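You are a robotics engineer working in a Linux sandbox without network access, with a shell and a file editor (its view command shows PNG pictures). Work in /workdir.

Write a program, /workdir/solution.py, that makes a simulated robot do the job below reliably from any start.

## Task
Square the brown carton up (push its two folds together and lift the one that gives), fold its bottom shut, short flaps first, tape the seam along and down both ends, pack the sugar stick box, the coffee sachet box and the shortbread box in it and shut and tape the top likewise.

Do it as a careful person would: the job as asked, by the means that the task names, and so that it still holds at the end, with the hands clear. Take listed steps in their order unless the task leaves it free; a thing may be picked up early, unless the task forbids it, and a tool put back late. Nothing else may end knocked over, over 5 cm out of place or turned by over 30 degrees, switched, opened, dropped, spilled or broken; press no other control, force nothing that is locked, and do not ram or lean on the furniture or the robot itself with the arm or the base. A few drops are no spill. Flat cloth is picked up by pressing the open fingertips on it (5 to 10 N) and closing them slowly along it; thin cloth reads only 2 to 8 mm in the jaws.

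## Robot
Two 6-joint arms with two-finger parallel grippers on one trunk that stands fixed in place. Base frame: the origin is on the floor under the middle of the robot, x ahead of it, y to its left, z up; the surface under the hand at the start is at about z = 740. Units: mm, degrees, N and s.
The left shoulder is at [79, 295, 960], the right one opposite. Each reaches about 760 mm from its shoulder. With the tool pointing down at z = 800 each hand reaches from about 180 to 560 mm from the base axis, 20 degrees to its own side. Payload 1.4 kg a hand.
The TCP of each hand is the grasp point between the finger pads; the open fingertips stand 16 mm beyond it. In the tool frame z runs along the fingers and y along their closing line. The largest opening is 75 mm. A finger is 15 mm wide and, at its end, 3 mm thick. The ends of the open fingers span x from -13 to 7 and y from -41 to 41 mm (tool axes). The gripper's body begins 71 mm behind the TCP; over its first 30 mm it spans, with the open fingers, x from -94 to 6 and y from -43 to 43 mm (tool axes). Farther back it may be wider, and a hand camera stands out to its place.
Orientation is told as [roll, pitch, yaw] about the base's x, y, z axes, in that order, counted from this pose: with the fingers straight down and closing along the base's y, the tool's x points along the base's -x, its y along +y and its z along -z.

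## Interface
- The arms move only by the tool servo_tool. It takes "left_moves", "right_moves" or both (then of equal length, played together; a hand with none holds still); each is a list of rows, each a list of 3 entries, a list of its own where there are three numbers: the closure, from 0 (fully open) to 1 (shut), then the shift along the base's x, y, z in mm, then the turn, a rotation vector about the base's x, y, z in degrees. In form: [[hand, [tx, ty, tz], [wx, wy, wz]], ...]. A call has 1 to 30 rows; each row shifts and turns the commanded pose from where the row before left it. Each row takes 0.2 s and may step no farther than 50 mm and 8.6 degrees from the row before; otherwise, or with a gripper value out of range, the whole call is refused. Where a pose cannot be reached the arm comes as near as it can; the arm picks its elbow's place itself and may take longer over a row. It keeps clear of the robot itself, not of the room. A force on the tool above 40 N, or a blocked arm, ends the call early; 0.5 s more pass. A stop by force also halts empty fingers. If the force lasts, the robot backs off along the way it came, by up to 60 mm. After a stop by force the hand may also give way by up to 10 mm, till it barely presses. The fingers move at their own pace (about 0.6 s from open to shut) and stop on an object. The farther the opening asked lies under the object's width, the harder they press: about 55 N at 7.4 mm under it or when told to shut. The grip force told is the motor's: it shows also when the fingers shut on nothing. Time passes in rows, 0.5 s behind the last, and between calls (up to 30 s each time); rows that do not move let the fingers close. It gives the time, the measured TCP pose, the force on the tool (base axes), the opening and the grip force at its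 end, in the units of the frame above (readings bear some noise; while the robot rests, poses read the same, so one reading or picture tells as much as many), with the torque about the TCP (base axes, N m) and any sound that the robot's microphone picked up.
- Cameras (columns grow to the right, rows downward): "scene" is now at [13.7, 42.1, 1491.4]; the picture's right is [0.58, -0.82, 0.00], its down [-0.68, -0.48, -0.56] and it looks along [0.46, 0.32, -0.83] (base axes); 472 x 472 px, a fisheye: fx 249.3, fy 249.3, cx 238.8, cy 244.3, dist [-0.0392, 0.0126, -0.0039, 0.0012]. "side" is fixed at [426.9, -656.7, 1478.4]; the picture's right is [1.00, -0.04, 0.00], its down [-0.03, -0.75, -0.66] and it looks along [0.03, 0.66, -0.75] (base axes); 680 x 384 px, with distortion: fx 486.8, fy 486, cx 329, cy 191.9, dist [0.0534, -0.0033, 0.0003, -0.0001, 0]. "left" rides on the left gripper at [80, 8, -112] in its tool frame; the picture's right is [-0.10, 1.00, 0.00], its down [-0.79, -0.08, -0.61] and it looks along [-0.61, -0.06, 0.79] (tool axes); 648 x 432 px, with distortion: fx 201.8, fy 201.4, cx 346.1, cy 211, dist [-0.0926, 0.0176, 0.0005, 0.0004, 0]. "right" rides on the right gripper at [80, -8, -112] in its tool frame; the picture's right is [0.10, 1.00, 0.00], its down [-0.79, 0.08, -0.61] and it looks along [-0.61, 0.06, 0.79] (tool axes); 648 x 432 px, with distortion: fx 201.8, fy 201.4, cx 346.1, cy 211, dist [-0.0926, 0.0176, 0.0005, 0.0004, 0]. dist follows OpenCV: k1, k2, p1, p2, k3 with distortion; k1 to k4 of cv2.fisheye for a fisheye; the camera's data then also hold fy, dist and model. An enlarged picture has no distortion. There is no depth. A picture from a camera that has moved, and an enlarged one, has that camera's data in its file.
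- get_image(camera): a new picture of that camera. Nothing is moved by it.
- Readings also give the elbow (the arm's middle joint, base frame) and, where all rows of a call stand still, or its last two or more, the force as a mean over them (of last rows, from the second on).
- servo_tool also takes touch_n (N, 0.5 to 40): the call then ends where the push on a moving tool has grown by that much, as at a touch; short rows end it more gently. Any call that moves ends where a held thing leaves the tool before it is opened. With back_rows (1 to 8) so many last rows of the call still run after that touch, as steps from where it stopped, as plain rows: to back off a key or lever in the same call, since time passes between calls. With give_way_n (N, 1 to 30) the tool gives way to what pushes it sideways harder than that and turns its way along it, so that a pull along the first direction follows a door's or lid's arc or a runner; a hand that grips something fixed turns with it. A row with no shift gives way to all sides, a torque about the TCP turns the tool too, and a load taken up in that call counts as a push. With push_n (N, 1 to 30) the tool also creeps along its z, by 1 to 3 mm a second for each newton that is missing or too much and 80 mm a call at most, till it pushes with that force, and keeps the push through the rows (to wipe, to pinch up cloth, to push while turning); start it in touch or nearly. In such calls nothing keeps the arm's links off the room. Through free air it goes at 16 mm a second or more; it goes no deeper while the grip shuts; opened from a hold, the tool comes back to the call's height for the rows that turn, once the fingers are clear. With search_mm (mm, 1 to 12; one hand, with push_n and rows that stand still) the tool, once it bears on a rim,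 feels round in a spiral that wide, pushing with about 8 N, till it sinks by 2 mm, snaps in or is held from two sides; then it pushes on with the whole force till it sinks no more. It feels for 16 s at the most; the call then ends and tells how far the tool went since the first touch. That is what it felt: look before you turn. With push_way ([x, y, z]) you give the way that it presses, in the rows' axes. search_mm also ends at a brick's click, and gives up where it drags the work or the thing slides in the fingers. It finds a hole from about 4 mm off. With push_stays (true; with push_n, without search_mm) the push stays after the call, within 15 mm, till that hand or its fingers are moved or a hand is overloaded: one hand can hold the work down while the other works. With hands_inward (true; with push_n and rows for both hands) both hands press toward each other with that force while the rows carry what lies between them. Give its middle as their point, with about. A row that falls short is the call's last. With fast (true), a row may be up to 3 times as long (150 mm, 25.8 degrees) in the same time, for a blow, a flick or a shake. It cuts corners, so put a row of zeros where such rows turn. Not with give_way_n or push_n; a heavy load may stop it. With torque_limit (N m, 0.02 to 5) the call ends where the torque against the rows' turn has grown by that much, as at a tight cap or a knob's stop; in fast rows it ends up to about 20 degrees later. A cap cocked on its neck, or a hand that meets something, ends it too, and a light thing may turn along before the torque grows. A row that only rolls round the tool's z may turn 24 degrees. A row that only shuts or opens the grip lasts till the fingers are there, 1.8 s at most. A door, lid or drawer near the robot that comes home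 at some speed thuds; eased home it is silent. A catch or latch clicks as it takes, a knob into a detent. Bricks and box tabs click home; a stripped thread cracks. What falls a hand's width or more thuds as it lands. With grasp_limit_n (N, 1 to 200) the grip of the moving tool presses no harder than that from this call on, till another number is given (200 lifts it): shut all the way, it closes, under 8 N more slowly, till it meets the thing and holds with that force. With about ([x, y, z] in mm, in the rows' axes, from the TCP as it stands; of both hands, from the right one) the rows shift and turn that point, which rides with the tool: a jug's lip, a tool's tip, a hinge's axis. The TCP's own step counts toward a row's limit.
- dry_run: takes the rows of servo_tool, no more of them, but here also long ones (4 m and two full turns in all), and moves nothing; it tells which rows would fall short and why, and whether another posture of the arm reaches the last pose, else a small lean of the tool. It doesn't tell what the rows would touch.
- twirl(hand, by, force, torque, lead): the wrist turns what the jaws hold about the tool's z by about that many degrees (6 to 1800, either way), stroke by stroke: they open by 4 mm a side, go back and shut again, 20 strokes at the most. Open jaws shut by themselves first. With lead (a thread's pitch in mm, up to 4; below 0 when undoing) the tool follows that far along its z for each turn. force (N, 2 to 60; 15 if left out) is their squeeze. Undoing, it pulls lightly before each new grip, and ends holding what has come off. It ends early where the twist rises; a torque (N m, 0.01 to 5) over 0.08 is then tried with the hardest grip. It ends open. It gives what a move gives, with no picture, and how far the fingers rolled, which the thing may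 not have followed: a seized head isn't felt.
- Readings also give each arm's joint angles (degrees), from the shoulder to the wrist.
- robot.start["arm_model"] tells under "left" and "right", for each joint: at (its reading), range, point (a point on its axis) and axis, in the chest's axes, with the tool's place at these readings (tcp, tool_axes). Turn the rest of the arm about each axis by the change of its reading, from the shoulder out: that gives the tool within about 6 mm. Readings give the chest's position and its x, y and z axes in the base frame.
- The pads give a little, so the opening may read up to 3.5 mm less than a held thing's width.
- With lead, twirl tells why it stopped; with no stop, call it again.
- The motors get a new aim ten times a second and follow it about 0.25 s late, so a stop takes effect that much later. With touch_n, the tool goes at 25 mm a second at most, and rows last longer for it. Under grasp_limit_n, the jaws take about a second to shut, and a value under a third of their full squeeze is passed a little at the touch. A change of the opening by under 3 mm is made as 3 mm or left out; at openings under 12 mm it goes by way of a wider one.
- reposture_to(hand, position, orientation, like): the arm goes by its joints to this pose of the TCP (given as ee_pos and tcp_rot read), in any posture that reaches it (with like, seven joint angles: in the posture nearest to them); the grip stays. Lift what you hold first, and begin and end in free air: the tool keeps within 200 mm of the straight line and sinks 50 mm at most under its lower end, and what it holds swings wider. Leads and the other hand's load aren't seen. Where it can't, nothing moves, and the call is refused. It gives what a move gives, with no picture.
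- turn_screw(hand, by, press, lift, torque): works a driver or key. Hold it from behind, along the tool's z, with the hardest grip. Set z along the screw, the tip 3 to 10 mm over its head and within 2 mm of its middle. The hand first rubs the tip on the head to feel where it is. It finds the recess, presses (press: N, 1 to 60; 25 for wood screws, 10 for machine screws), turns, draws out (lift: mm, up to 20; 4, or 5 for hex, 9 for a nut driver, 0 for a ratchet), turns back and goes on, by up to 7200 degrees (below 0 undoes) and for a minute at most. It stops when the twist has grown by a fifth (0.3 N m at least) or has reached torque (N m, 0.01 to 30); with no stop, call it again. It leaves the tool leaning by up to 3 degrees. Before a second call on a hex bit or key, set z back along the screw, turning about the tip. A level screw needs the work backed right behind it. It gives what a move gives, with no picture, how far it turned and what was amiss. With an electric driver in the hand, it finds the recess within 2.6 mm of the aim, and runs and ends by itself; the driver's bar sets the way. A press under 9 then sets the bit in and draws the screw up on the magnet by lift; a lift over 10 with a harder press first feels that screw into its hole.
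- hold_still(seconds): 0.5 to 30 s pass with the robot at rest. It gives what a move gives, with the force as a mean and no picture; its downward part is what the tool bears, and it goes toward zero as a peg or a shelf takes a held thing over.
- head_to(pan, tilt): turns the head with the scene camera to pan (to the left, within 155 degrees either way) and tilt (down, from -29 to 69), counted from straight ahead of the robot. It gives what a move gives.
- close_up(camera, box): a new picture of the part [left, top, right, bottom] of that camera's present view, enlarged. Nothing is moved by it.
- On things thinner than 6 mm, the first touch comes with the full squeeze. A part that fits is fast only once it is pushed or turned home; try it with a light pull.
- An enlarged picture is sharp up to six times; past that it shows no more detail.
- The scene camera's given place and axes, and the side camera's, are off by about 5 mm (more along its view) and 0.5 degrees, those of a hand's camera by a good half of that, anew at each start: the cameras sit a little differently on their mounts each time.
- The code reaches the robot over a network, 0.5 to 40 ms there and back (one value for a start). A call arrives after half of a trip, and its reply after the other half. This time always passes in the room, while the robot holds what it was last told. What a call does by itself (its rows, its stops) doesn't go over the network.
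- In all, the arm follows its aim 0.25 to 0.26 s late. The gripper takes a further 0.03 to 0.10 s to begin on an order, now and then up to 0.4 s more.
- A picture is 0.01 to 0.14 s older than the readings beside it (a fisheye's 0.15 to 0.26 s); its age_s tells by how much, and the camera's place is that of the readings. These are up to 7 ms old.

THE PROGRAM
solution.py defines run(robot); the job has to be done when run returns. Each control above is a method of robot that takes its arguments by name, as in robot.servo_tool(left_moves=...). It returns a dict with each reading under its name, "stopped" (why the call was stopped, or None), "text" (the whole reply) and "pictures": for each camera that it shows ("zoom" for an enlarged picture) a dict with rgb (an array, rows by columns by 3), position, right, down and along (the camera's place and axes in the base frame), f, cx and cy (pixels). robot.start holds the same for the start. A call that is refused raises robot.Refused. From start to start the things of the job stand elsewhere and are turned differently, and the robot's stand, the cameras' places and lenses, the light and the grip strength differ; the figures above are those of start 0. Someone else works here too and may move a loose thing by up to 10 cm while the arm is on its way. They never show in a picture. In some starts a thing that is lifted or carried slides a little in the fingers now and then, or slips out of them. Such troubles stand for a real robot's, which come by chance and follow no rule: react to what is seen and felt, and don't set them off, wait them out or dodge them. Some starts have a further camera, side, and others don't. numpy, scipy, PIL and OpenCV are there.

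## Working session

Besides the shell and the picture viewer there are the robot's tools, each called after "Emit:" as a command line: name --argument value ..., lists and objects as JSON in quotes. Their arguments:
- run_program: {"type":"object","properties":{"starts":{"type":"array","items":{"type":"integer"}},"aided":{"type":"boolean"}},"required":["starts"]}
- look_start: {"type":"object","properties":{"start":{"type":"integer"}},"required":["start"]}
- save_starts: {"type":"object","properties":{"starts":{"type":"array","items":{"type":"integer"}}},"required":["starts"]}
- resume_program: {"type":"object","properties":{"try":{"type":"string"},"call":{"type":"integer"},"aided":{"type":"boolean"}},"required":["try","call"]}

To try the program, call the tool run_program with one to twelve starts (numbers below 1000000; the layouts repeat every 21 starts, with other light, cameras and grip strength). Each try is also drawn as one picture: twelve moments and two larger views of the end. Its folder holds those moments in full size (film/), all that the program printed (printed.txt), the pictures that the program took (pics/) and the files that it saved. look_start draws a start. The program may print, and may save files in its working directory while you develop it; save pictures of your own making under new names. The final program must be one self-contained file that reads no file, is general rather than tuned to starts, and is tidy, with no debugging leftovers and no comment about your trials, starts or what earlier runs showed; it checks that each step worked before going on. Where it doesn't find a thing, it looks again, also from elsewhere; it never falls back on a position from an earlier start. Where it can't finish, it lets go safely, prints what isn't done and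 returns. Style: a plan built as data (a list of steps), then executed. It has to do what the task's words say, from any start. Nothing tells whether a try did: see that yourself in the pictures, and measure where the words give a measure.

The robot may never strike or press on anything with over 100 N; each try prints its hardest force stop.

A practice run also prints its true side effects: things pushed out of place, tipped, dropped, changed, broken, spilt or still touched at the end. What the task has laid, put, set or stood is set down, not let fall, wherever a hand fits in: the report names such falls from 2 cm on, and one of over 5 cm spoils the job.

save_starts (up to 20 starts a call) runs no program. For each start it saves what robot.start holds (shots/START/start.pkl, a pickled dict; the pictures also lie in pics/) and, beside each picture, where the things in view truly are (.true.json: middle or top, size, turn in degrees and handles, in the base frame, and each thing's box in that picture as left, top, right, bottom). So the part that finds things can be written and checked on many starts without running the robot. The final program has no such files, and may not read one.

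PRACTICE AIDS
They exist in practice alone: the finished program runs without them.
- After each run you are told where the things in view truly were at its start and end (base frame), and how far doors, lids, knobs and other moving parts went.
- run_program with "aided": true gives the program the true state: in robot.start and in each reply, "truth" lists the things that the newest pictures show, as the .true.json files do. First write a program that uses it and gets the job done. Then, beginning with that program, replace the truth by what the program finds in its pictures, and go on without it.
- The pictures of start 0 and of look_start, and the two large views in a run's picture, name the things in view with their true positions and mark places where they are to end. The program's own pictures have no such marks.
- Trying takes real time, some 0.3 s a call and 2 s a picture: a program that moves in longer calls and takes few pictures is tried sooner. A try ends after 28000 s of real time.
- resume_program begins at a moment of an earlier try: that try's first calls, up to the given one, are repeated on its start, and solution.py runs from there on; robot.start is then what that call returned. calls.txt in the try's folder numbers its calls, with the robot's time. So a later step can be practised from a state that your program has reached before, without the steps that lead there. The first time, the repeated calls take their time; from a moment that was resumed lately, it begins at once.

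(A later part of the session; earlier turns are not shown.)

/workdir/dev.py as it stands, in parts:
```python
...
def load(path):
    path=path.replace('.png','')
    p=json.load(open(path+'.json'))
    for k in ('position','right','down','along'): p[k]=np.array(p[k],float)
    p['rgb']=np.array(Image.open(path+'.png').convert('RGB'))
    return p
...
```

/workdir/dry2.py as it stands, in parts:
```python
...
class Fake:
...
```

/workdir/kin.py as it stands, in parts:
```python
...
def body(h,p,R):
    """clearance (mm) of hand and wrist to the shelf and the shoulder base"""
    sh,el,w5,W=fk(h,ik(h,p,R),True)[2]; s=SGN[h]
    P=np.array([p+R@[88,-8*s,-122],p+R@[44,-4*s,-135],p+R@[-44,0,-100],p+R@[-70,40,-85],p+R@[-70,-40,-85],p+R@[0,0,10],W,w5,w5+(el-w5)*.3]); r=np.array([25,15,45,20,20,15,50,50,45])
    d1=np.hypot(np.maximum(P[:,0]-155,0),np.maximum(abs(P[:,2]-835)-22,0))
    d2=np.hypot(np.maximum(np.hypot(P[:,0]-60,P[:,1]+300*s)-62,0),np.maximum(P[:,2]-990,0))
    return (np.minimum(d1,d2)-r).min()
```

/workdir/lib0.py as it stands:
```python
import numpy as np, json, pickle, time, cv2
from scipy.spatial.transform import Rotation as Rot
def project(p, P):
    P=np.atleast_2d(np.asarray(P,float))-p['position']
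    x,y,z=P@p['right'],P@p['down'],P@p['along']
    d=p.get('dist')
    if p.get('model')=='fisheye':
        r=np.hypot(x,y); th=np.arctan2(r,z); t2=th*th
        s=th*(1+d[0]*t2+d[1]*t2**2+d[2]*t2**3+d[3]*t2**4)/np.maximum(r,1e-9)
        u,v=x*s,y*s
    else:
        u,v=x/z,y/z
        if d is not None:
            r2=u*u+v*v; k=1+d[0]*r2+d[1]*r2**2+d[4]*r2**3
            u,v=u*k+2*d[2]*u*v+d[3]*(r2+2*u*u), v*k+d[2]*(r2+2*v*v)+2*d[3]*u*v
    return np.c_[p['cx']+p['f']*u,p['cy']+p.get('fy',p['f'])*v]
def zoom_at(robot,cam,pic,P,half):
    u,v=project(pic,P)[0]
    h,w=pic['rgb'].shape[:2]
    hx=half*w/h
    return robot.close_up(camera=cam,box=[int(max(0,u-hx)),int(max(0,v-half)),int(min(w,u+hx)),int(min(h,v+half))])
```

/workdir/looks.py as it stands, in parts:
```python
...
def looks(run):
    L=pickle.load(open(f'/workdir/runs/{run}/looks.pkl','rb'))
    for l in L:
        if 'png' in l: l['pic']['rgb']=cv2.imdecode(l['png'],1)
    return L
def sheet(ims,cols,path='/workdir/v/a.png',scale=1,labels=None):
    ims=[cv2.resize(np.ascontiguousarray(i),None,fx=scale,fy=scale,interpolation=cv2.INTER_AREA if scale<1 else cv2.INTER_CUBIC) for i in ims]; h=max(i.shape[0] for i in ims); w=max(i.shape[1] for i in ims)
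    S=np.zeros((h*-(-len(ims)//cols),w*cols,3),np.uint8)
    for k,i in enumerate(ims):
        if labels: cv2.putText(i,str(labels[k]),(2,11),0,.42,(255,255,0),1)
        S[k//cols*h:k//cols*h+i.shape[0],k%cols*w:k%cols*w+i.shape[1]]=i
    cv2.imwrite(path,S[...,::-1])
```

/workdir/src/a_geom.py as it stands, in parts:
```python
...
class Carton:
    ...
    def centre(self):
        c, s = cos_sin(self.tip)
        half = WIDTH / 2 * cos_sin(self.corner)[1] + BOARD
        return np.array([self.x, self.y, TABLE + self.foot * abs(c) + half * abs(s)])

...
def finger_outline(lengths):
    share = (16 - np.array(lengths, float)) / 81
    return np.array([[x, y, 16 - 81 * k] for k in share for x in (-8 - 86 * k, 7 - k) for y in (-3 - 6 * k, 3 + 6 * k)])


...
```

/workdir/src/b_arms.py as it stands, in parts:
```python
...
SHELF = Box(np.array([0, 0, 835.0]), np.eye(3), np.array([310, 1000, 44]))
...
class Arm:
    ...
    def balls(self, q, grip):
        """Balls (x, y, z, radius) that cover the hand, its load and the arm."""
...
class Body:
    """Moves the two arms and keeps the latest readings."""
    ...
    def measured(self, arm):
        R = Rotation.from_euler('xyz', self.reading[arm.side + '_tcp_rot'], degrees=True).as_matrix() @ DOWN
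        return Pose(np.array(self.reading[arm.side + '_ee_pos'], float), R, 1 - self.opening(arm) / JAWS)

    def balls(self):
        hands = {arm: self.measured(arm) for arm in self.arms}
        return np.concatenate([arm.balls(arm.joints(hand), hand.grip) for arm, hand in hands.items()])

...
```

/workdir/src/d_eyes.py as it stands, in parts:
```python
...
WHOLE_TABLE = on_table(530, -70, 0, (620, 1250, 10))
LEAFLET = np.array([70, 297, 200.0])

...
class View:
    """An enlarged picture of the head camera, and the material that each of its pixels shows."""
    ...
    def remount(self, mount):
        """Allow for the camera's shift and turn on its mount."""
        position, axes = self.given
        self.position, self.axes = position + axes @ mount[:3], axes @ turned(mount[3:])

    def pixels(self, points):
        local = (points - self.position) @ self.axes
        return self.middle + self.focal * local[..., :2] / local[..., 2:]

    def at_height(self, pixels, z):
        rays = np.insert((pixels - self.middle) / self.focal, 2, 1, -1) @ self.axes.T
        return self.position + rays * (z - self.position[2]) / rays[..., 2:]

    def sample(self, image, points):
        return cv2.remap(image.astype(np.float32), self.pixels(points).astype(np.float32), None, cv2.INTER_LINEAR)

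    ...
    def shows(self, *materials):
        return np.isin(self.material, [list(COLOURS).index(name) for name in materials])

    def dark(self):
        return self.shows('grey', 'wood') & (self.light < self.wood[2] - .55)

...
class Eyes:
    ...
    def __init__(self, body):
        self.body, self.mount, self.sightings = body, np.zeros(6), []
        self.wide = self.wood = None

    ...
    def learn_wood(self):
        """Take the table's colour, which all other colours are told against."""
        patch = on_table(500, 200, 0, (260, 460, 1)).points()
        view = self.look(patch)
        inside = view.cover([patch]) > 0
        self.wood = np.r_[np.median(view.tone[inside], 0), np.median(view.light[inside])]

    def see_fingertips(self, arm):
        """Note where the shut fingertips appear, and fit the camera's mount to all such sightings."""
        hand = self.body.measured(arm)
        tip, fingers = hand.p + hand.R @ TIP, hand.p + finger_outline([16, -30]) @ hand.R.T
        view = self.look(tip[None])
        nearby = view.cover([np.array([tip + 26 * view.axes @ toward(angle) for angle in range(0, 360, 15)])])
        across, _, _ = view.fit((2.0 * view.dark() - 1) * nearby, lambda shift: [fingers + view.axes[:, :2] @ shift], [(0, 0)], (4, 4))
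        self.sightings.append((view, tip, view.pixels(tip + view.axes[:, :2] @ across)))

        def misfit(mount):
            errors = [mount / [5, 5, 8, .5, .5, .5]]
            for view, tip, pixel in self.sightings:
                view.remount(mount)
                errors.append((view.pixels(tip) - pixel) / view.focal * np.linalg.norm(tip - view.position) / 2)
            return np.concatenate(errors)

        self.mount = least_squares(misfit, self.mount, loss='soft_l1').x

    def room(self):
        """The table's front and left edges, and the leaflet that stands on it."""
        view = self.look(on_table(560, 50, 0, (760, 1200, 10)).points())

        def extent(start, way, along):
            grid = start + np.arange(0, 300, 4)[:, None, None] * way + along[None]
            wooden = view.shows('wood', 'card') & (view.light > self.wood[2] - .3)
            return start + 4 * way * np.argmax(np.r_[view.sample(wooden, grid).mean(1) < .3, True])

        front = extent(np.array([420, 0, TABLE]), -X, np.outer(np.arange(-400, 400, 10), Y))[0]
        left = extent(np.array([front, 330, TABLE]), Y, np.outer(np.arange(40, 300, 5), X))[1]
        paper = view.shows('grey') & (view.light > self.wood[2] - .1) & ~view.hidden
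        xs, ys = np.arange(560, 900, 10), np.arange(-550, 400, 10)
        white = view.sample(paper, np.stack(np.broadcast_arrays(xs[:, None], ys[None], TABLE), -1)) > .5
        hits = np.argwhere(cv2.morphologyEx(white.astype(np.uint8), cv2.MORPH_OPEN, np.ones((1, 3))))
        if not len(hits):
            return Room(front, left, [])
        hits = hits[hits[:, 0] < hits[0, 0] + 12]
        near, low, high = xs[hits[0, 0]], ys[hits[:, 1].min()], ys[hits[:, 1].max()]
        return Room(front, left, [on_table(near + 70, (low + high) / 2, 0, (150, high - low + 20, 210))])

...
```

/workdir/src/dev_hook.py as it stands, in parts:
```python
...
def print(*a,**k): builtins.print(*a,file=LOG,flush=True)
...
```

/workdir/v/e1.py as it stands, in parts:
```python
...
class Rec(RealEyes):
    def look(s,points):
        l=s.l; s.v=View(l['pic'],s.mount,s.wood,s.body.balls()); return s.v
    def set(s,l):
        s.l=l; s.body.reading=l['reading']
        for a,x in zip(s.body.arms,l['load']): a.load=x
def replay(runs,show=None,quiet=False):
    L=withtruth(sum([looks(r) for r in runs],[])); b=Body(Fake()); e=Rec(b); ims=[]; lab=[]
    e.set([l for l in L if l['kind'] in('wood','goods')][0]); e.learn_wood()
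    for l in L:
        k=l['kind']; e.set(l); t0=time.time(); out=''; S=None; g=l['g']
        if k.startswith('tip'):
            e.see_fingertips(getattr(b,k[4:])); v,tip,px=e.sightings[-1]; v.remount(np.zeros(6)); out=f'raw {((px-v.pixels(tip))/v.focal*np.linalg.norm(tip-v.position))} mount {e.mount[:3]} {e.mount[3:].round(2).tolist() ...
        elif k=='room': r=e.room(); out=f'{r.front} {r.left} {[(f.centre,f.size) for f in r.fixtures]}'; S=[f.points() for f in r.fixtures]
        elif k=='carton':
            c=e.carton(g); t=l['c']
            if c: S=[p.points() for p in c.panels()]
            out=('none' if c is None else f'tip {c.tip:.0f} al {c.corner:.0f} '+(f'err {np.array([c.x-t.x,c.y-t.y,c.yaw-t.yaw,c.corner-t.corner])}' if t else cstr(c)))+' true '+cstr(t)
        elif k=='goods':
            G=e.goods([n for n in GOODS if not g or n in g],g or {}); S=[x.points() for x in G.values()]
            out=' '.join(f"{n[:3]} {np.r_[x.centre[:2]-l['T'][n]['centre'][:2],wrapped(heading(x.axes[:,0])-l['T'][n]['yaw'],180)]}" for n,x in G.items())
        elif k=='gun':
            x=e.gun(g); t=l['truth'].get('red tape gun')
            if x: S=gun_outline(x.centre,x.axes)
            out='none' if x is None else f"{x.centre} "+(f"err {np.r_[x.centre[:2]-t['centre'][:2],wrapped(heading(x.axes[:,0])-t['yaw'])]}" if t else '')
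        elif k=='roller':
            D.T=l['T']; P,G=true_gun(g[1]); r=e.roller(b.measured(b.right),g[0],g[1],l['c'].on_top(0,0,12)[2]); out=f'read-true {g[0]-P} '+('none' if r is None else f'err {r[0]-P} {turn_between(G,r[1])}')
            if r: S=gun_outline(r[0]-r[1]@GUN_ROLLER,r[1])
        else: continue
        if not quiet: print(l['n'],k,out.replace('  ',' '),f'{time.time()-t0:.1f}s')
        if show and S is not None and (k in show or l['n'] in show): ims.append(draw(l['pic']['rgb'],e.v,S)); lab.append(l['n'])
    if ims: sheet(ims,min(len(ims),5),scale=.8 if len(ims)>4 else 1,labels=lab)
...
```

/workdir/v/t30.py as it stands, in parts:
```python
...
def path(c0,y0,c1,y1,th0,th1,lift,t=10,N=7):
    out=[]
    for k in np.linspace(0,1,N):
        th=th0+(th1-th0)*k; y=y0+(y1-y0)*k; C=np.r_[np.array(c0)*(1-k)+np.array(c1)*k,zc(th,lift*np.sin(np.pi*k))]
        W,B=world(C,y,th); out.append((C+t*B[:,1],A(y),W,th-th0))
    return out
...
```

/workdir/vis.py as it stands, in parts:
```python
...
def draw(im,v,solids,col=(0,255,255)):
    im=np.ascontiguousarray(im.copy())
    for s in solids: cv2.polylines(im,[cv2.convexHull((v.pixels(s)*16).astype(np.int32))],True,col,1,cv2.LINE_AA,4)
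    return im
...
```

View /workdir/v/a.png

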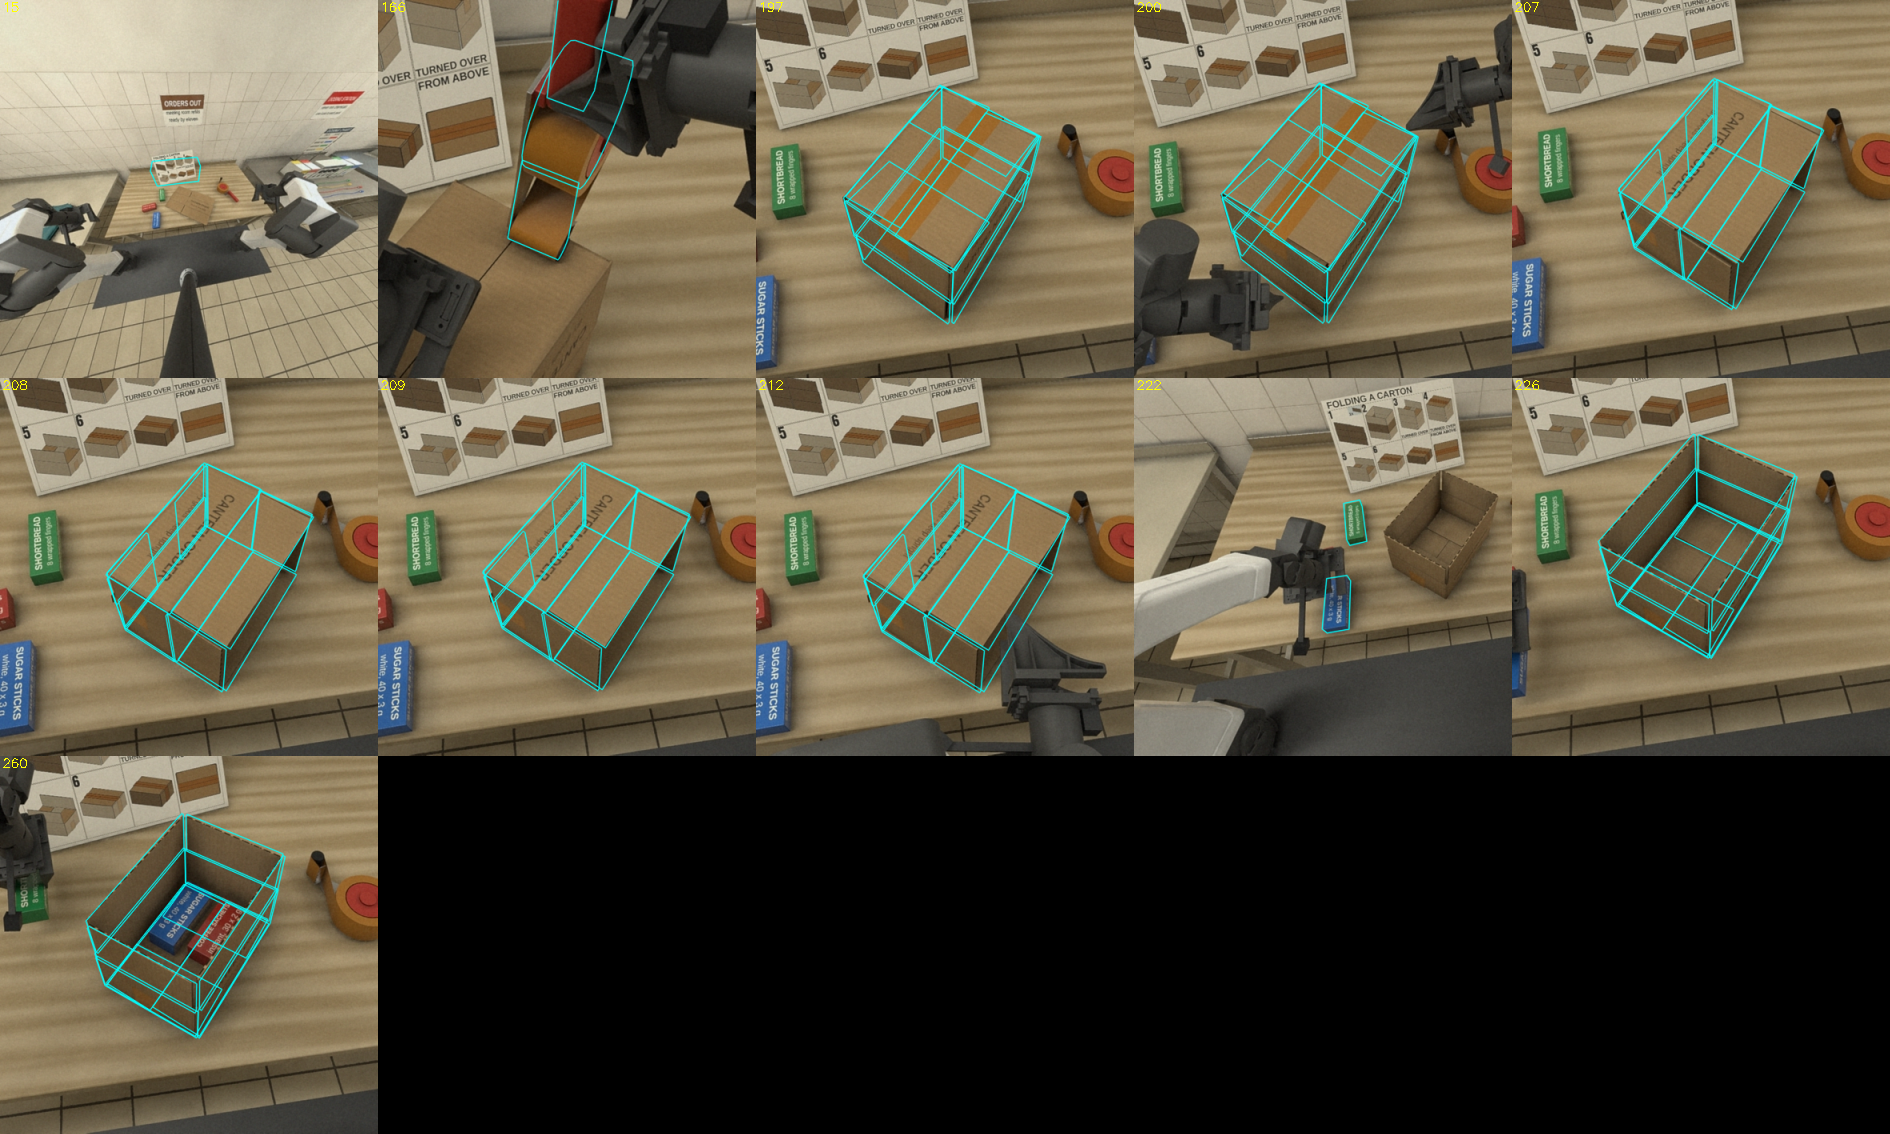

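```bash
cd /workdir; cat > v/c6.py <<'E'
import sys; sys.path.insert(0,'/workdir'); sys.path.insert(0,'/workdir/v')
from e1 import *
ims=[]
for r in ['104_start5','104_start6']:
    L=looks(r); b=Body(Fake()); e=Rec(b); e.set([l for l in L if l['kind']=='goods'][0]); e.learn_wood()
    for l in [l for l in L if l['kind'].startswith('tip')]:
        e.set(l); v=e.look(0); h=b.measured(getattr(b,l['kind'][4:])); x,y=v.pixels(h.p+h.R@[0,0,0]).astype(int)
        im=l['pic']['rgb'].copy(); im=np.clip(255*(im/255.)**.6,0,255).astype(np.uint8); d=v.dark().astype(np.uint8); im[(d-cv2.erode(d,np.ones((3,3))))>0]=(255,0,255)
        im=draw(im,v,[h.p+finger_outline([16,-30])@h.R.T]); ims.append(im[y-80:y+80,x-80:x+80])
sheet(ims,4,scale=2.5)
E
python3 v/c6.py
```

```text
(no output)
```

View /workdir/v/a.png

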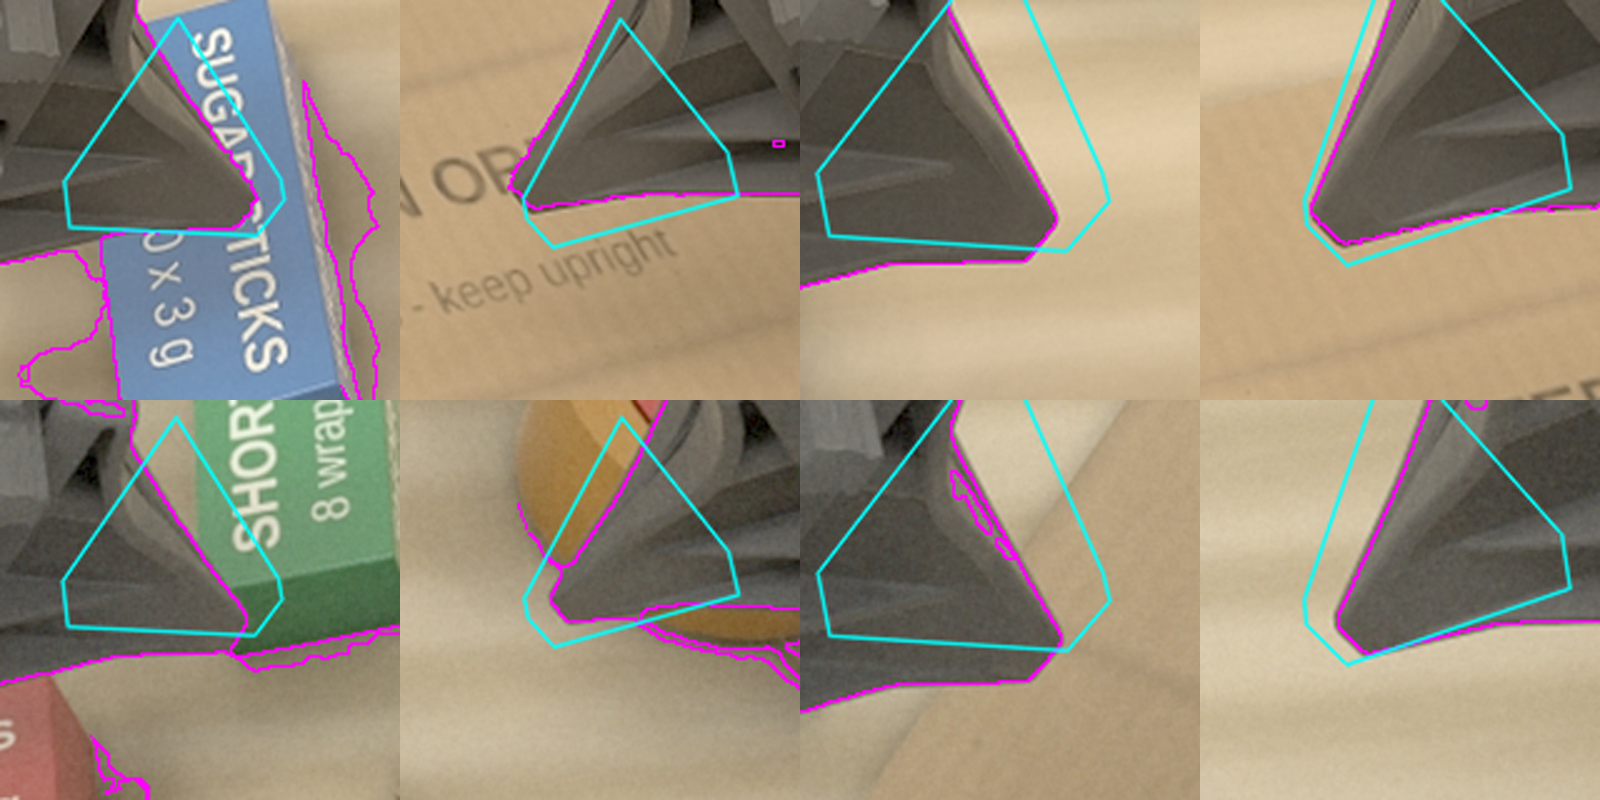

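```bash
cd /workdir; python3 - <<'E'
s=open('src/d_eyes.py').read()
a=s.index("    def see_fingertips(self, arm):"); b=s.index("    def room(self):")
s=s[:a]+'''    def calibrate(self):
        """Find how the camera sits on its mount from the edges of the robot's own shelf."""
        half, top = SHELF.size / 2, SHELF.centre[2] + SHELF.size[2] / 2
        sightings = []
        for side in (-1, 1):
            view = self.look(np.array([[x, y, top] for x in (-190, 190) for y in (0, 530 * side)]))
            edges = [(end * X, end * half[0] * X + np.outer(np.arange(20, half[1] - 20, 8), side * Y)) for end in (-1, 1)]
            edges.append((side * Y, side * half[1] * Y + np.outer(np.arange(20 - half[0], half[0] - 20, 4), X)))
            for outward, places in edges:
                across = np.arange(-30, 30, .5)
                lines = places[:, None] + top * Z + across[:, None] * outward
                light = view.sample(view.light, lines)
                rise = cv2.GaussianBlur(np.gradient(light, axis=1), (0, 1), 3)[:, 10:-10]
                at = rise.argmax(1) + 10
                rows = np.arange(len(at))
                plain = (light[rows, at + 9] - light[rows, at - 9] > .4) & (view.sample(view.hidden, lines)[rows, at + 9] == 0)
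                sightings.append((view, outward, places[0] @ outward, view.pixels(lines[rows, at][plain])))

        def misfit(mount):
            errors = [mount / [5, 5, 8, .5, .5, .5]]
            for view, outward, reach, pixels in sightings:
                view.remount(mount)
                errors.append((view.at_height(pixels, top) @ outward - reach) / 2)
            return np.concatenate(errors)

        rough = least_squares(misfit, self.mount, loss='soft_l1').x
        self.mount = least_squares(misfit, rough, loss='cauchy', f_scale=.5).x
        self.dbg = sightings, misfit

'''+s[b:]
s=s.replace("self.body, self.mount, self.sightings = body, np.zeros(6), []","self.body, self.mount = body, np.zeros(6)")
open('src/d_eyes.py','w').write(s)
s=open('v/e1.py').read()
a=s.index("        if k.startswith('tip'):"); b=s.index("        elif k=='room'")
s=s[:a]+'''        if k=='view':
            e.wide=l['pic']; e.set([x for x in L if x['kind']=='room'][0]); e.sim=True; e.calibrate(); e.sim=False; S_,mf=e.dbg; mf(e.mount)
            out=f'mount {e.mount[:3]} {e.mount[3:].round(2).tolist()} '+' '.join(f'{len(p)}:{np.median(v.at_height(p,857)@o-r):.1f}' for v,o,r,p in S_ if len(p))
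            if 'view' in show:
                for j in (0,3):
                    im=S_[j][0].rgb.copy()
                    for v,o,r,p in S_[j:j+3]:
                        for q in p: cv2.circle(im,q.round().astype(int),1,(0,255,255))
                    ims.append(im); lab.append('')
'''+s[b:]
s=s.replace("        l=s.l; s.v=","""        if getattr(s,'sim',0):
            from lib0 import project
            w=s.wide; A=np.c_[w['right'],w['down'],w['along']]; q=(points-w['position'])@A; q=q[:,:2]/q[:,2:]; h=np.ptp(q,axis=0).max()/2; m=(q.min(0)+q.max(0))/2; f=236/h
            p=dict(w,f=f,cx=236-m[0]*f,cy=236-m[1]*f); uu,vv=np.meshgrid(np.arange(472.),np.arange(472.)); R=np.stack([(uu-p['cx'])/f,(vv-p['cy'])/f,uu*0+1],-1).reshape(-1,3)@A.T
            p['rgb']=cv2.remap(w['rgb'],project(w,w['position']+R*100).reshape(472,472,2).astype(np.float32),None,cv2.INTER_CUBIC); v=View(p,s.mount,s.wood,s.body.balls()); v.rgb=p['rgb']; return v
        l=s.l; s.v=""")
open('v/e1.py','w').write(s)
E
python3 v/e1.py 104_start0,104_start5,104_start10,104_start6 view | grep "==\|view\|^1[678] "
```

```text
== 104_start0
4 view mount [-0.2 15.2 24.4] [-0.02, 0.03, 1.18] 14:0.8 2:0.5 4:15.2 1:-0.0 0.2s
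16 carton tip 90 al 2 err [-12.4  7.9 -1.4  0. ] true (412,-130) yaw -93 tip 90 al 2  0.1s
17 goods sug [ -8.5 -11.8 -0.3] cof [-5.2 -6.2 5.4] sho [ -8.6 -18.4  2.9] 0.1s
18 gun [ 581.4 -403.8 769. ] err [-32.6 18.2 -1.8] 0.2s
== 104_start5
4 view mount [-16.4 24.9 17.8] [-0.0, 0.02, 0.07] 52:-0.1 2:0.7 50:-0.0 1:-0.1 0.2s
16 carton tip 90 al 2 err [-15.8 25.  -0.4  0. ] true (486,-254) yaw -81 tip 90 al 2  0.1s
17 goods sug [-18.3 12.3  0.8] cof [-27.2 18.4  2. ] sho [-21.3 16.4  1.5] 0.1s
18 gun [ 606.4 -558.2 769. ]  0.1s
== 104_start10
4 view mount [-0.1 -1.  1.5] [0.16, -0.01, 3.17] 8:-0.1 2:-0.1 0.1s
16 carton tip 90 al 2 err [ 1. 19.8 -4.  0. ] true (430,-141) yaw -104 tip 90 al 2  0.1s
17 goods sug [26.1 20.3 -3.3] cof [26.7 12.6 0.4] sho [29.7 9.7 -5.8] 0.1s
18 gun [ 432.8 -467.8 769. ] err [-26.2 34.2 -4.2] 0.1s
== 104_start6
4 view mount [-1.1 7.5 16.8] [-0.05, -0.04, 0.06] 34:0.0 4:1.1 1:22.7 1:-0.2 0.2s
16 carton tip 90 al 2 err [-7.3 3.5 -0.4 0. ] true (446,-86) yaw -123 tip 90 al 2  0.1s
17 goods sug [-8.6 2.  0. ] cof [-6. -0.1 3.6] sho [-8.4 2.3 2.8] 0.1s
18 gun [ 511.7 -449.5 769. ] err [-11.3  7.5 -1.2] 0.2s
```

View /workdir/v/a.png

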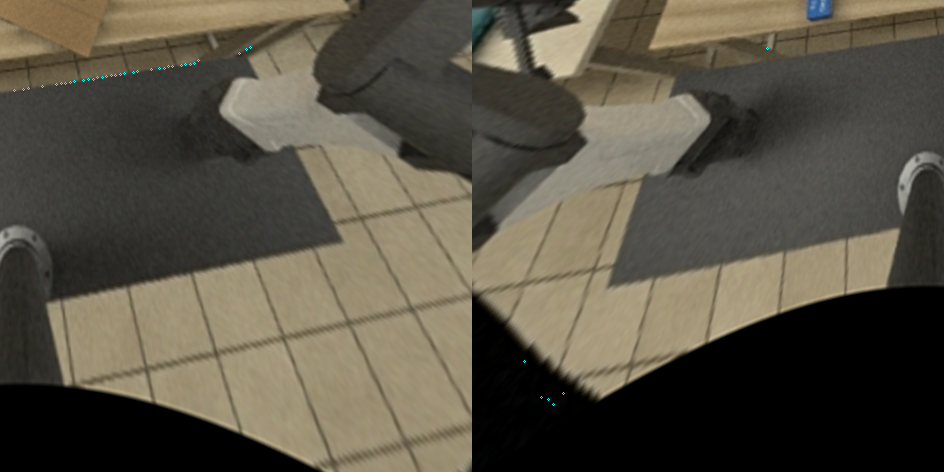

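```bash
cd /workdir; cat > v/c7.py <<'E'
import sys; sys.path.insert(0,'/workdir'); sys.path.insert(0,'/workdir/v')
from e1 import *
from lib0 import project
for s in range(0,21,2):
    S=pickle.load(open(f'shots/{s}/start.pkl','rb')); print(s,S['chest position'],S['chest axes'][0],S['pictures']['scene']['position'],S['head pan, tilt'],S['pictures']['scene']['f'],S['pictures']['scene']['rgb'].shape)
ims=[]
for r in ['104_start0','104_start5','104_start6','104_start10']:
    w=looks(r)[0]['pic']; xs,ys=np.meshgrid(np.arange(250,-250,-1.),np.arange(480,-480,-1.),indexing='ij')
    im=cv2.remap(w['rgb'],project(w,np.c_[xs.ravel(),ys.ravel(),xs.ravel()*0+857]).reshape(*xs.shape,2).astype(np.float32),None,cv2.INTER_CUBIC)
    for x in (-150,-100,100,150): im[250-x,::4]=(0,255,255)
    for y in (-400,-350,350,400): im[::4,480-y]=(0,255,255)
    ims.append(im); print(w['position'])
sheet(ims,2,scale=.8)
E
python3 v/c7.py
```

```text
0 [0.0, -0.0, 959.8] [1.0, 0.0004, 0.0] [  13.7   42.1 1491.4] [35.2, 56.0] 249.3 (472, 472, 3)
2 [0.0, 0.0, 960.0] [1.0, 0.0004, 0.0] [   8.2   50.9 1492.8] [43.2, 54.9] 249.3 (472, 472, 3)
4 [0.1, 0.0, 960.0] [1.0, 0.0004, 0.0] [   8.1  -21.1 1477.5] [-21.3, 68.1] 249.3 (472, 472, 3)
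6 [0.1, -0.0, 960.0] [1.0, 0.0, 0.0] [  27.9   26.4 1498.3] [19.7, 50.8] 249.3 (472, 472, 3)
8 [0.0, -0.2, 960.0] [1.0, 0.0, 0.0] [  18.4  -38.5 1493.8] [-30.8, 54.2] 249.3 (472, 472, 3)
10 [-0.1, 0.1, 959.9] [1.0, 0.0004, 0.0] [   9.7   14.3 1476.1] [14.3, 68.8] 249.3 (472, 472, 3)
12 [0.1, -0.1, 959.9] [1.0, 0.0, 0.0] [  14.    11.7 1479.9] [11.0, 65.9] 249.3 (472, 472, 3)
14 [-0.0, -0.0, 959.9] [1.0, 0.0, 0.0] [   8.6  -38.3 1484.8] [-35.0, 61.5] 249.3 (472, 472, 3)
16 [0.1, 0.1, 959.9] [1.0, 0.0, 0.0] [   4.9  -26.2 1476.9] [-27.2, 68.8] 249.3 (472, 472, 3)
18 [-0.1, 0.0, 960.1] [1.0, 0.0004, 0.0] [  24.2  -43.7 1504.5] [-31.9, 46.4] 249.3 (472, 472, 3)
20 [0.1, -0.0, 960.2] [1.0, 0.0, 0.0] [  39.3  -16.3 1512.1] [-10.8, 41.3] 249.3 (472, 472, 3)
[  30.6  -10.6 1496.7]
[  30.5  -10.7 1496.7]
[  30.5  -10.8 1496.6]
[  31.4  -10.8 1495.6]
```

View /workdir/v/a.png

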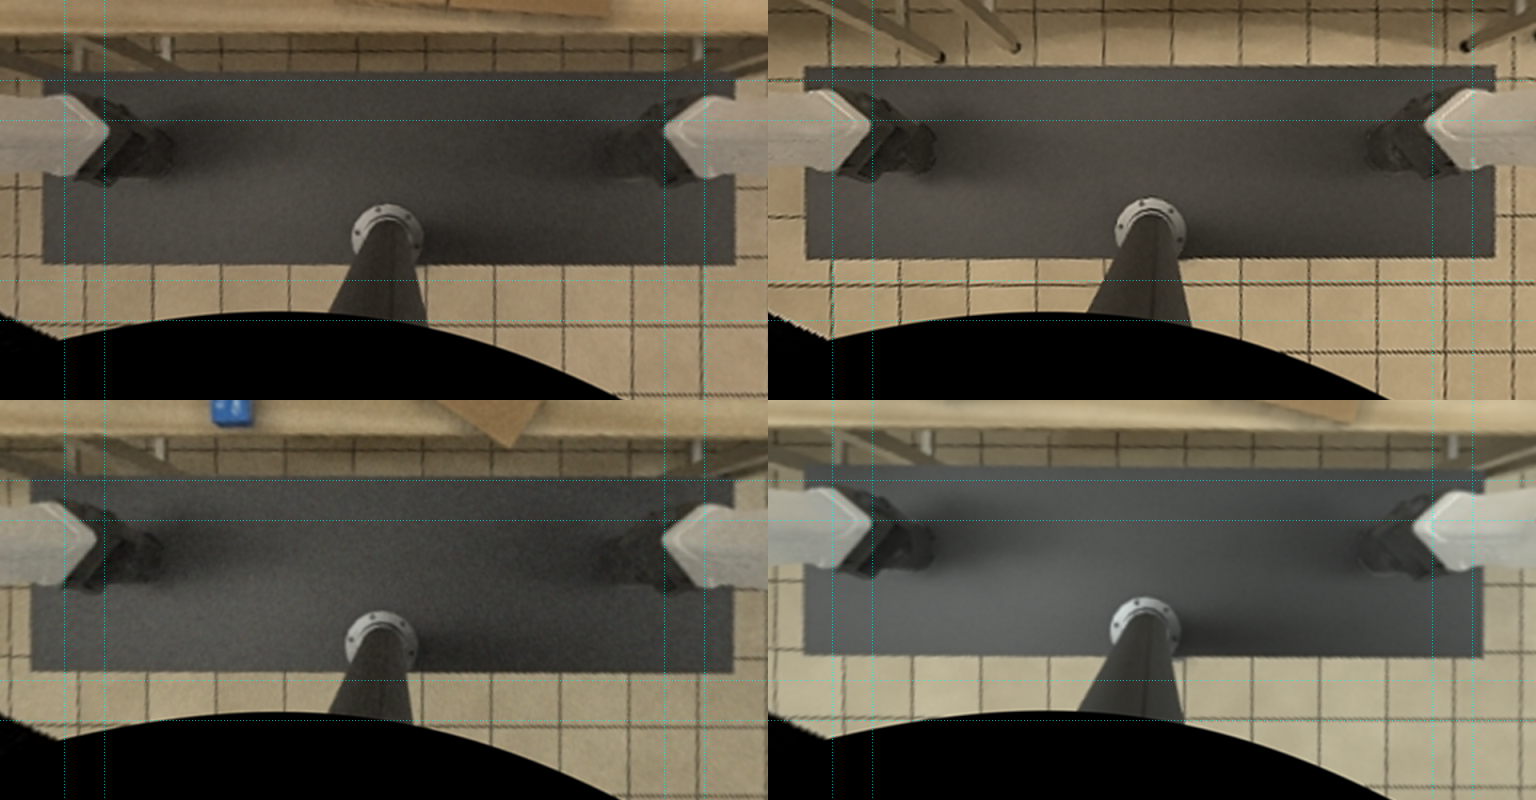

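```bash
cd /workdir; python3 - <<'E'
s=open('src/d_eyes.py').read()
a=s.index("        half, top = SHELF.size"); b=s.index("        def misfit(mount):")
s=s[:a]+'''        (rear, front), half, top = SHELF_EDGES
        sightings = []
        for side in (-1, 1):
            view = self.look(np.array([[x, y * side, top] for x in (rear - 30, front + 30) for y in (80, half + 30)]))
            lengthwise, crosswise = np.outer(np.arange(90, half - 25, 6), side * Y), np.outer(np.arange(rear + 20, front - 15, 3), X)
            for outward, reach, places in ((X, front, lengthwise), (-X, -rear, lengthwise), (side * Y, half, crosswise)):
                lines = places[:, None] + top * Z + (reach + np.arange(-34, 34, .5))[:, None] * outward
                rise = cv2.GaussianBlur(np.gradient(view.sample(view.light + 2 * view.tone[..., 1], lines), axis=1), (0, 1), 3)
                rows, at = np.arange(len(rise)), rise[:, 10:-10].argmax(1) + 10
                greyness = view.sample(view.shows('grey'), lines)
                plain = greyness[rows, at - 9] - greyness[rows, at + 9] > .5
                sightings.append((view, outward, reach, view.pixels(lines[rows, at][plain])))

'''+s[b:]
s=s.replace("LEAFLET = np.array([70, 297, 200.0])","SHELF_EDGES = (-78.0, 162.0), 432.0, 857.0")
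open('src/d_eyes.py','w').write(s)
E
python3 v/e1.py 104_start0,104_start5,104_start6,104_start10 view | grep "==\|view\|^1[678] "
```

```text
== 104_start0
4 view mount [-4.2 1.2 2.9] [0.02, -0.2, 0.11] 53:-0.1 4:-0.0 1:-3.6 50:0.0 22:0.1 7:0.1 0.2s
16 carton tip 90 al 2 err [-3.5 3.7 -0.1 0. ] true (412,-130) yaw -93 tip 90 al 2  0.1s
17 goods sug [-5.  1.  0.1] cof [-0.2 3.8 5.3] sho [-2.1 -0.3 1. ] 0.1s
18 gun [ 609.2 -413.6 769. ] err [-4.8 8.4 -0.7] 0.2s
== 104_start5
4 view mount [-0.1 -0.2 -0.7] [-0.42, 0.24, -0.06] 43:-0.0 31:-0.0 3:-1.2 52:0.0 46:0.1 20:-0.1 0.2s
16 carton tip 90 al 2 err [-2.1 -0.8 -0.2 0. ] true (486,-254) yaw -81 tip 90 al 2  0.1s
17 goods sug [-2.2 -0.1 -0.1] cof [-1.8 0.3 2.5] sho [-2.3 -0.8 -0.7] 0.1s
18 gun [ 628.9 -600.3 769. ]  0.2s
== 104_start6
4 view mount [-0.3 0.2 15.9] [-0.0, -0.14, -0.13] 48:-0.0 1:0.2 51:0.1 8:-0.0 1:-0.0 0.2s
16 carton tip 90 al 2 err [-0.2 0.3 -0.1 0. ] true (446,-86) yaw -123 tip 90 al 2  0.1s
17 goods sug [-0.6 2.4 0.4] cof [ 1.6 2.3 -0.8] sho [1. 3.5 2.1] 0.1s
18 gun [ 523. -453.9 769. ] err [-0.  3.1 -0.8] 0.1s
== 104_start10
4 view mount [ -1.  -1.5 -11.9] [0.06, 0.41, -0.73] 53:0.0 9:-0.1 2:-1.4 49:0.1 31:0.2 8:-0.2 0.2s
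16 carton tip 90 al 2 err [-2.2 0.9 -0.2 0. ] true (430,-141) yaw -104 tip 90 al 2  0.1s
17 goods sug [-3.9 -0.2 -0.1] cof [-0.2 2.1 -0.2] sho [-4.6 0.5 -5.6] 0.1s
18 gun [ 458.3 -498.7 769. ] err [-0.7 3.3 -0.6] 0.2s
```

View /workdir/v/a.png

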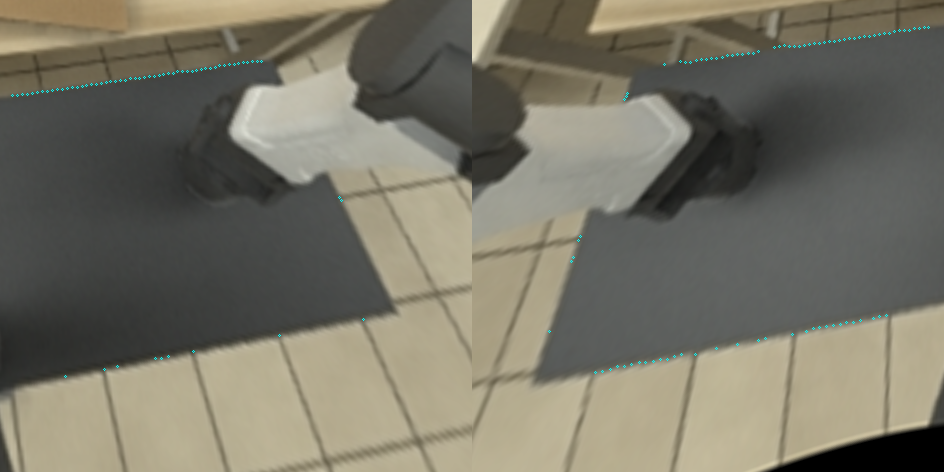

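```bash
cd /workdir; python3 - <<'E'
s=open('src/d_eyes.py').read()
a=s.index("                rise = cv2.Gauss"); b=s.index("                sightings.append")
s=s[:a]+'''                warmth = view.sample(view.light + 2 * view.tone[..., 1], lines)
                rows, at = np.arange(len(lines)), cv2.GaussianBlur(np.gradient(warmth, axis=1), (0, 1), 3)[:, 10:-10].argmax(1) + 10
                plain = (warmth[rows, at + 9] - warmth[rows, at - 9] > .4) & (view.sample(view.shows('grey'), lines)[rows, at - 9] > .5)
'''+s[b:]
s=s.replace("SHELF_EDGES = (-78.0, 162.0)","SHELF_EDGES = (-76.0, 164.0)")
open('src/d_eyes.py','w').write(s)
E
python3 v/e1.py 104_start0,104_start5,104_start10,104_start6+108_start6 | grep "==\|view\|room\|^1[678] \|^3[59] \|^8[01] \|^7[0-7] \|^16[56]\|^197\|^212\|^226"
```

```text
== 104_start0
4 view mount [-1.9 -1.8 2.4] [0.04, -0.22, 0.14] 51:0.3 53:0.2 38:-0.1 47:0.5 53:0.4 37:-0.4 0.2s
15 room 240.0 602.0 [(array([810., -75., 845.]), array([150., 450., 210.]))] 0.1s
16 carton tip 90 al 2 err [-0.5 1.4 -0.2 0. ] true (412,-130) yaw -93 tip 90 al 2  0.1s
17 goods sug [-1.1 -0.9 -1.6] cof [3.3 1.4 4.6] sho [ 2.4 -1. -0.1] 0.1s
18 gun [ 613.1 -417.6 769. ] err [-0.9 4.4 -0.8] 0.2s
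71 carton tip 0 al 82 err [-2.  1.  0.4 -1.1] true (452,-80) yaw -43 al 83  0.7s
74 carton tip 0 al 82 err [-0.6 0.6 0.2 -0.7] true (452,-80) yaw -43 al 83  0.6s
== 104_start5
4 view mount [ 0.1 -2.1 -0.1] [-0.41, 0.24, -0.06] 53:0.1 53:0.1 37:-0.1 52:0.2 53:0.2 36:-0.2 0.2s
15 room 340.0 450.0 [(array([650., 230., 845.]), array([150., 40., 210.]))] 0.1s
16 carton tip 90 al 2 err [ 0.4 -1.3 -0.2 0. ] true (486,-254) yaw -81 tip 90 al 2  0.1s
17 goods sug [-0. -1.2 0.5] cof [ 0.7 -0.3 2.2] sho [ 0.2 -2.  0.5] 0.1s
18 gun [ 631.1 -601.1 769. ]  0.2s
72 goods sug [ 0.2 -0.6 1.4] cof [-42.  84.4 25.1] sho [ 3.5 -2.5 1.2] 0.1s
73 carton tip 90 al 2 (486,-255) yaw -82 tip 90 al 2 true ? 0.2s
74 carton tip 90 al 2 (486,-255) yaw -82 tip 90 al 2 true ? 0.2s
== 104_start10
4 view mount [-0.3 -6.9 -9.5] [-0.25, 0.41, -0.73] 52:0.2 53:0.2 38:-0.2 46:0.3 53:0.3 37:-0.2 0.2s
15 room 240.0 602.0 [(array([ 740., -160., 845.]), array([150., 440., 210.]))] 0.1s
16 carton tip 90 al 2 err [-1.  0.4 -0.  0. ] true (430,-141) yaw -104 tip 90 al 2  0.1s
17 goods sug [-1.4 -0.8 0.7] cof [1.4 0.8 3. ] sho [-3.6 -0.1 -5.4] 0.1s
18 gun [ 459.4 -498.6 769. ] err [ 0.4 3.4 -0.2] 0.2s
71 carton tip 0 al 86 err [43.3 23.9 38.1 -8.3] true (402,-104) yaw -80 tip 90 dz 67 al 94  0.7s
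74 carton tip 0 al 86 err [-2.3 1.4 -0. -1.3] true (448,-80) yaw -42 al 87  0.7s
== 104_start6+108_start6
4 view mount [-0.2 -3. 15.2] [0.01, -0.02, -0.17] 48:0.3 53:0.2 36:-0.3 45:0.5 53:0.3 39:-0.2 0.2s
15 room 236.0 610.0 [(array([780., 20., 845.]), array([150., 460., 210.]))] 0.1s
16 carton tip 90 al 2 err [ 3. -1.1 -0.1 0. ] true (446,-86) yaw -123 tip 90 al 2  0.1s
17 goods sug [ 0.7 1.3 -0.2] cof [5.1 1.6 0.4] sho [4.7 1.6 1.4] 0.1s
18 gun [ 524.4 -457.1 769. ] err [ 1.4 -0.1 -0.3] 0.2s
35 carton tip 90 al 2 err [ 4.4 -1. -0.8 0. ] true (454,-192) yaw -79 tip 90 al 2  0.2s
39 carton tip 90 al 2 err [ 3.1 -1.5 -0.4 0. ] true (454,-192) yaw -79 tip 90 al 2  0.2s
70 gun [ 531.4 -480.8 769. ] err [ 2.4 -0.8 -0.6] 0.2s
72 gun [ 531.6 -480.7 769. ] err [ 2.6 -0.7 -0.1] 0.2s
81 carton tip 0 al 86 err [ 1.  0.4 0.2 -1.1] true (447,-81) yaw -41 al 87  0.6s
165 carton tip 0 al 87 err [ 2.4 0.4 0. -0.3] true (440,-80) yaw -42 l94 r90 f90 b90 0.3s
166 roller read-true [-13.7 -12.1  0.9] err [ 1.6 -1.1 -0.3] [-1.  0.9 6.6] 0.2s
197 carton tip 0 al 87 err [-1.3 0.6 1.2 -0.8] true (438,-80) yaw -42 l94 r90 f89 b90 0.3s
212 carton tip 90 al 92 err [ 0. -0.1 0.6 0. ] true (454,-66) yaw -43 tip 90  0.5s
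226 carton tip 0 al 92 err [-0.5 -0.4 0.2 0. ] true (442,-74) yaw -41  0.5s
```

```bash
cd /workdir; python3 v/e1.py 104_start6 57 62 69 81 | grep "^5[7-9] \|^6[29] "; grep -n "square\|stand" runs/104_start6/log.txt
```

```text
57 carton tip 90 al 96 err [-22.4 123.6  1.3 93.6] true (454,-192) yaw -79 tip 18 dz -125 al 2  0.7s
58 carton tip 90 al 95 err [-23. 124.1  1.5 93. ] true (454,-192) yaw -79 tip 18 dz -125 al 2  0.6s
59 carton tip 90 al 94 err [-23.4 124.8  1.5 92.5] true (454,-192) yaw -79 tip 18 dz -125 al 2  0.6s
62 carton tip 90 al 94 err [-3. 18.2 0.2 0.6] true (432,-86) yaw -78 tip 90 al 94  0.6s
69 carton tip 0 al 85 err [40.1 22.9 38. -9. ] true (407,-103) yaw -78 tip 90 dz 67 al 94  0.7s
13:3 #57 t=139 square the carton up: (428,-67) yaw -78 tip 90 al 94   
14:4 #69 t=173 stand it bottom up: (447,-81) yaw -41 al 87   
```

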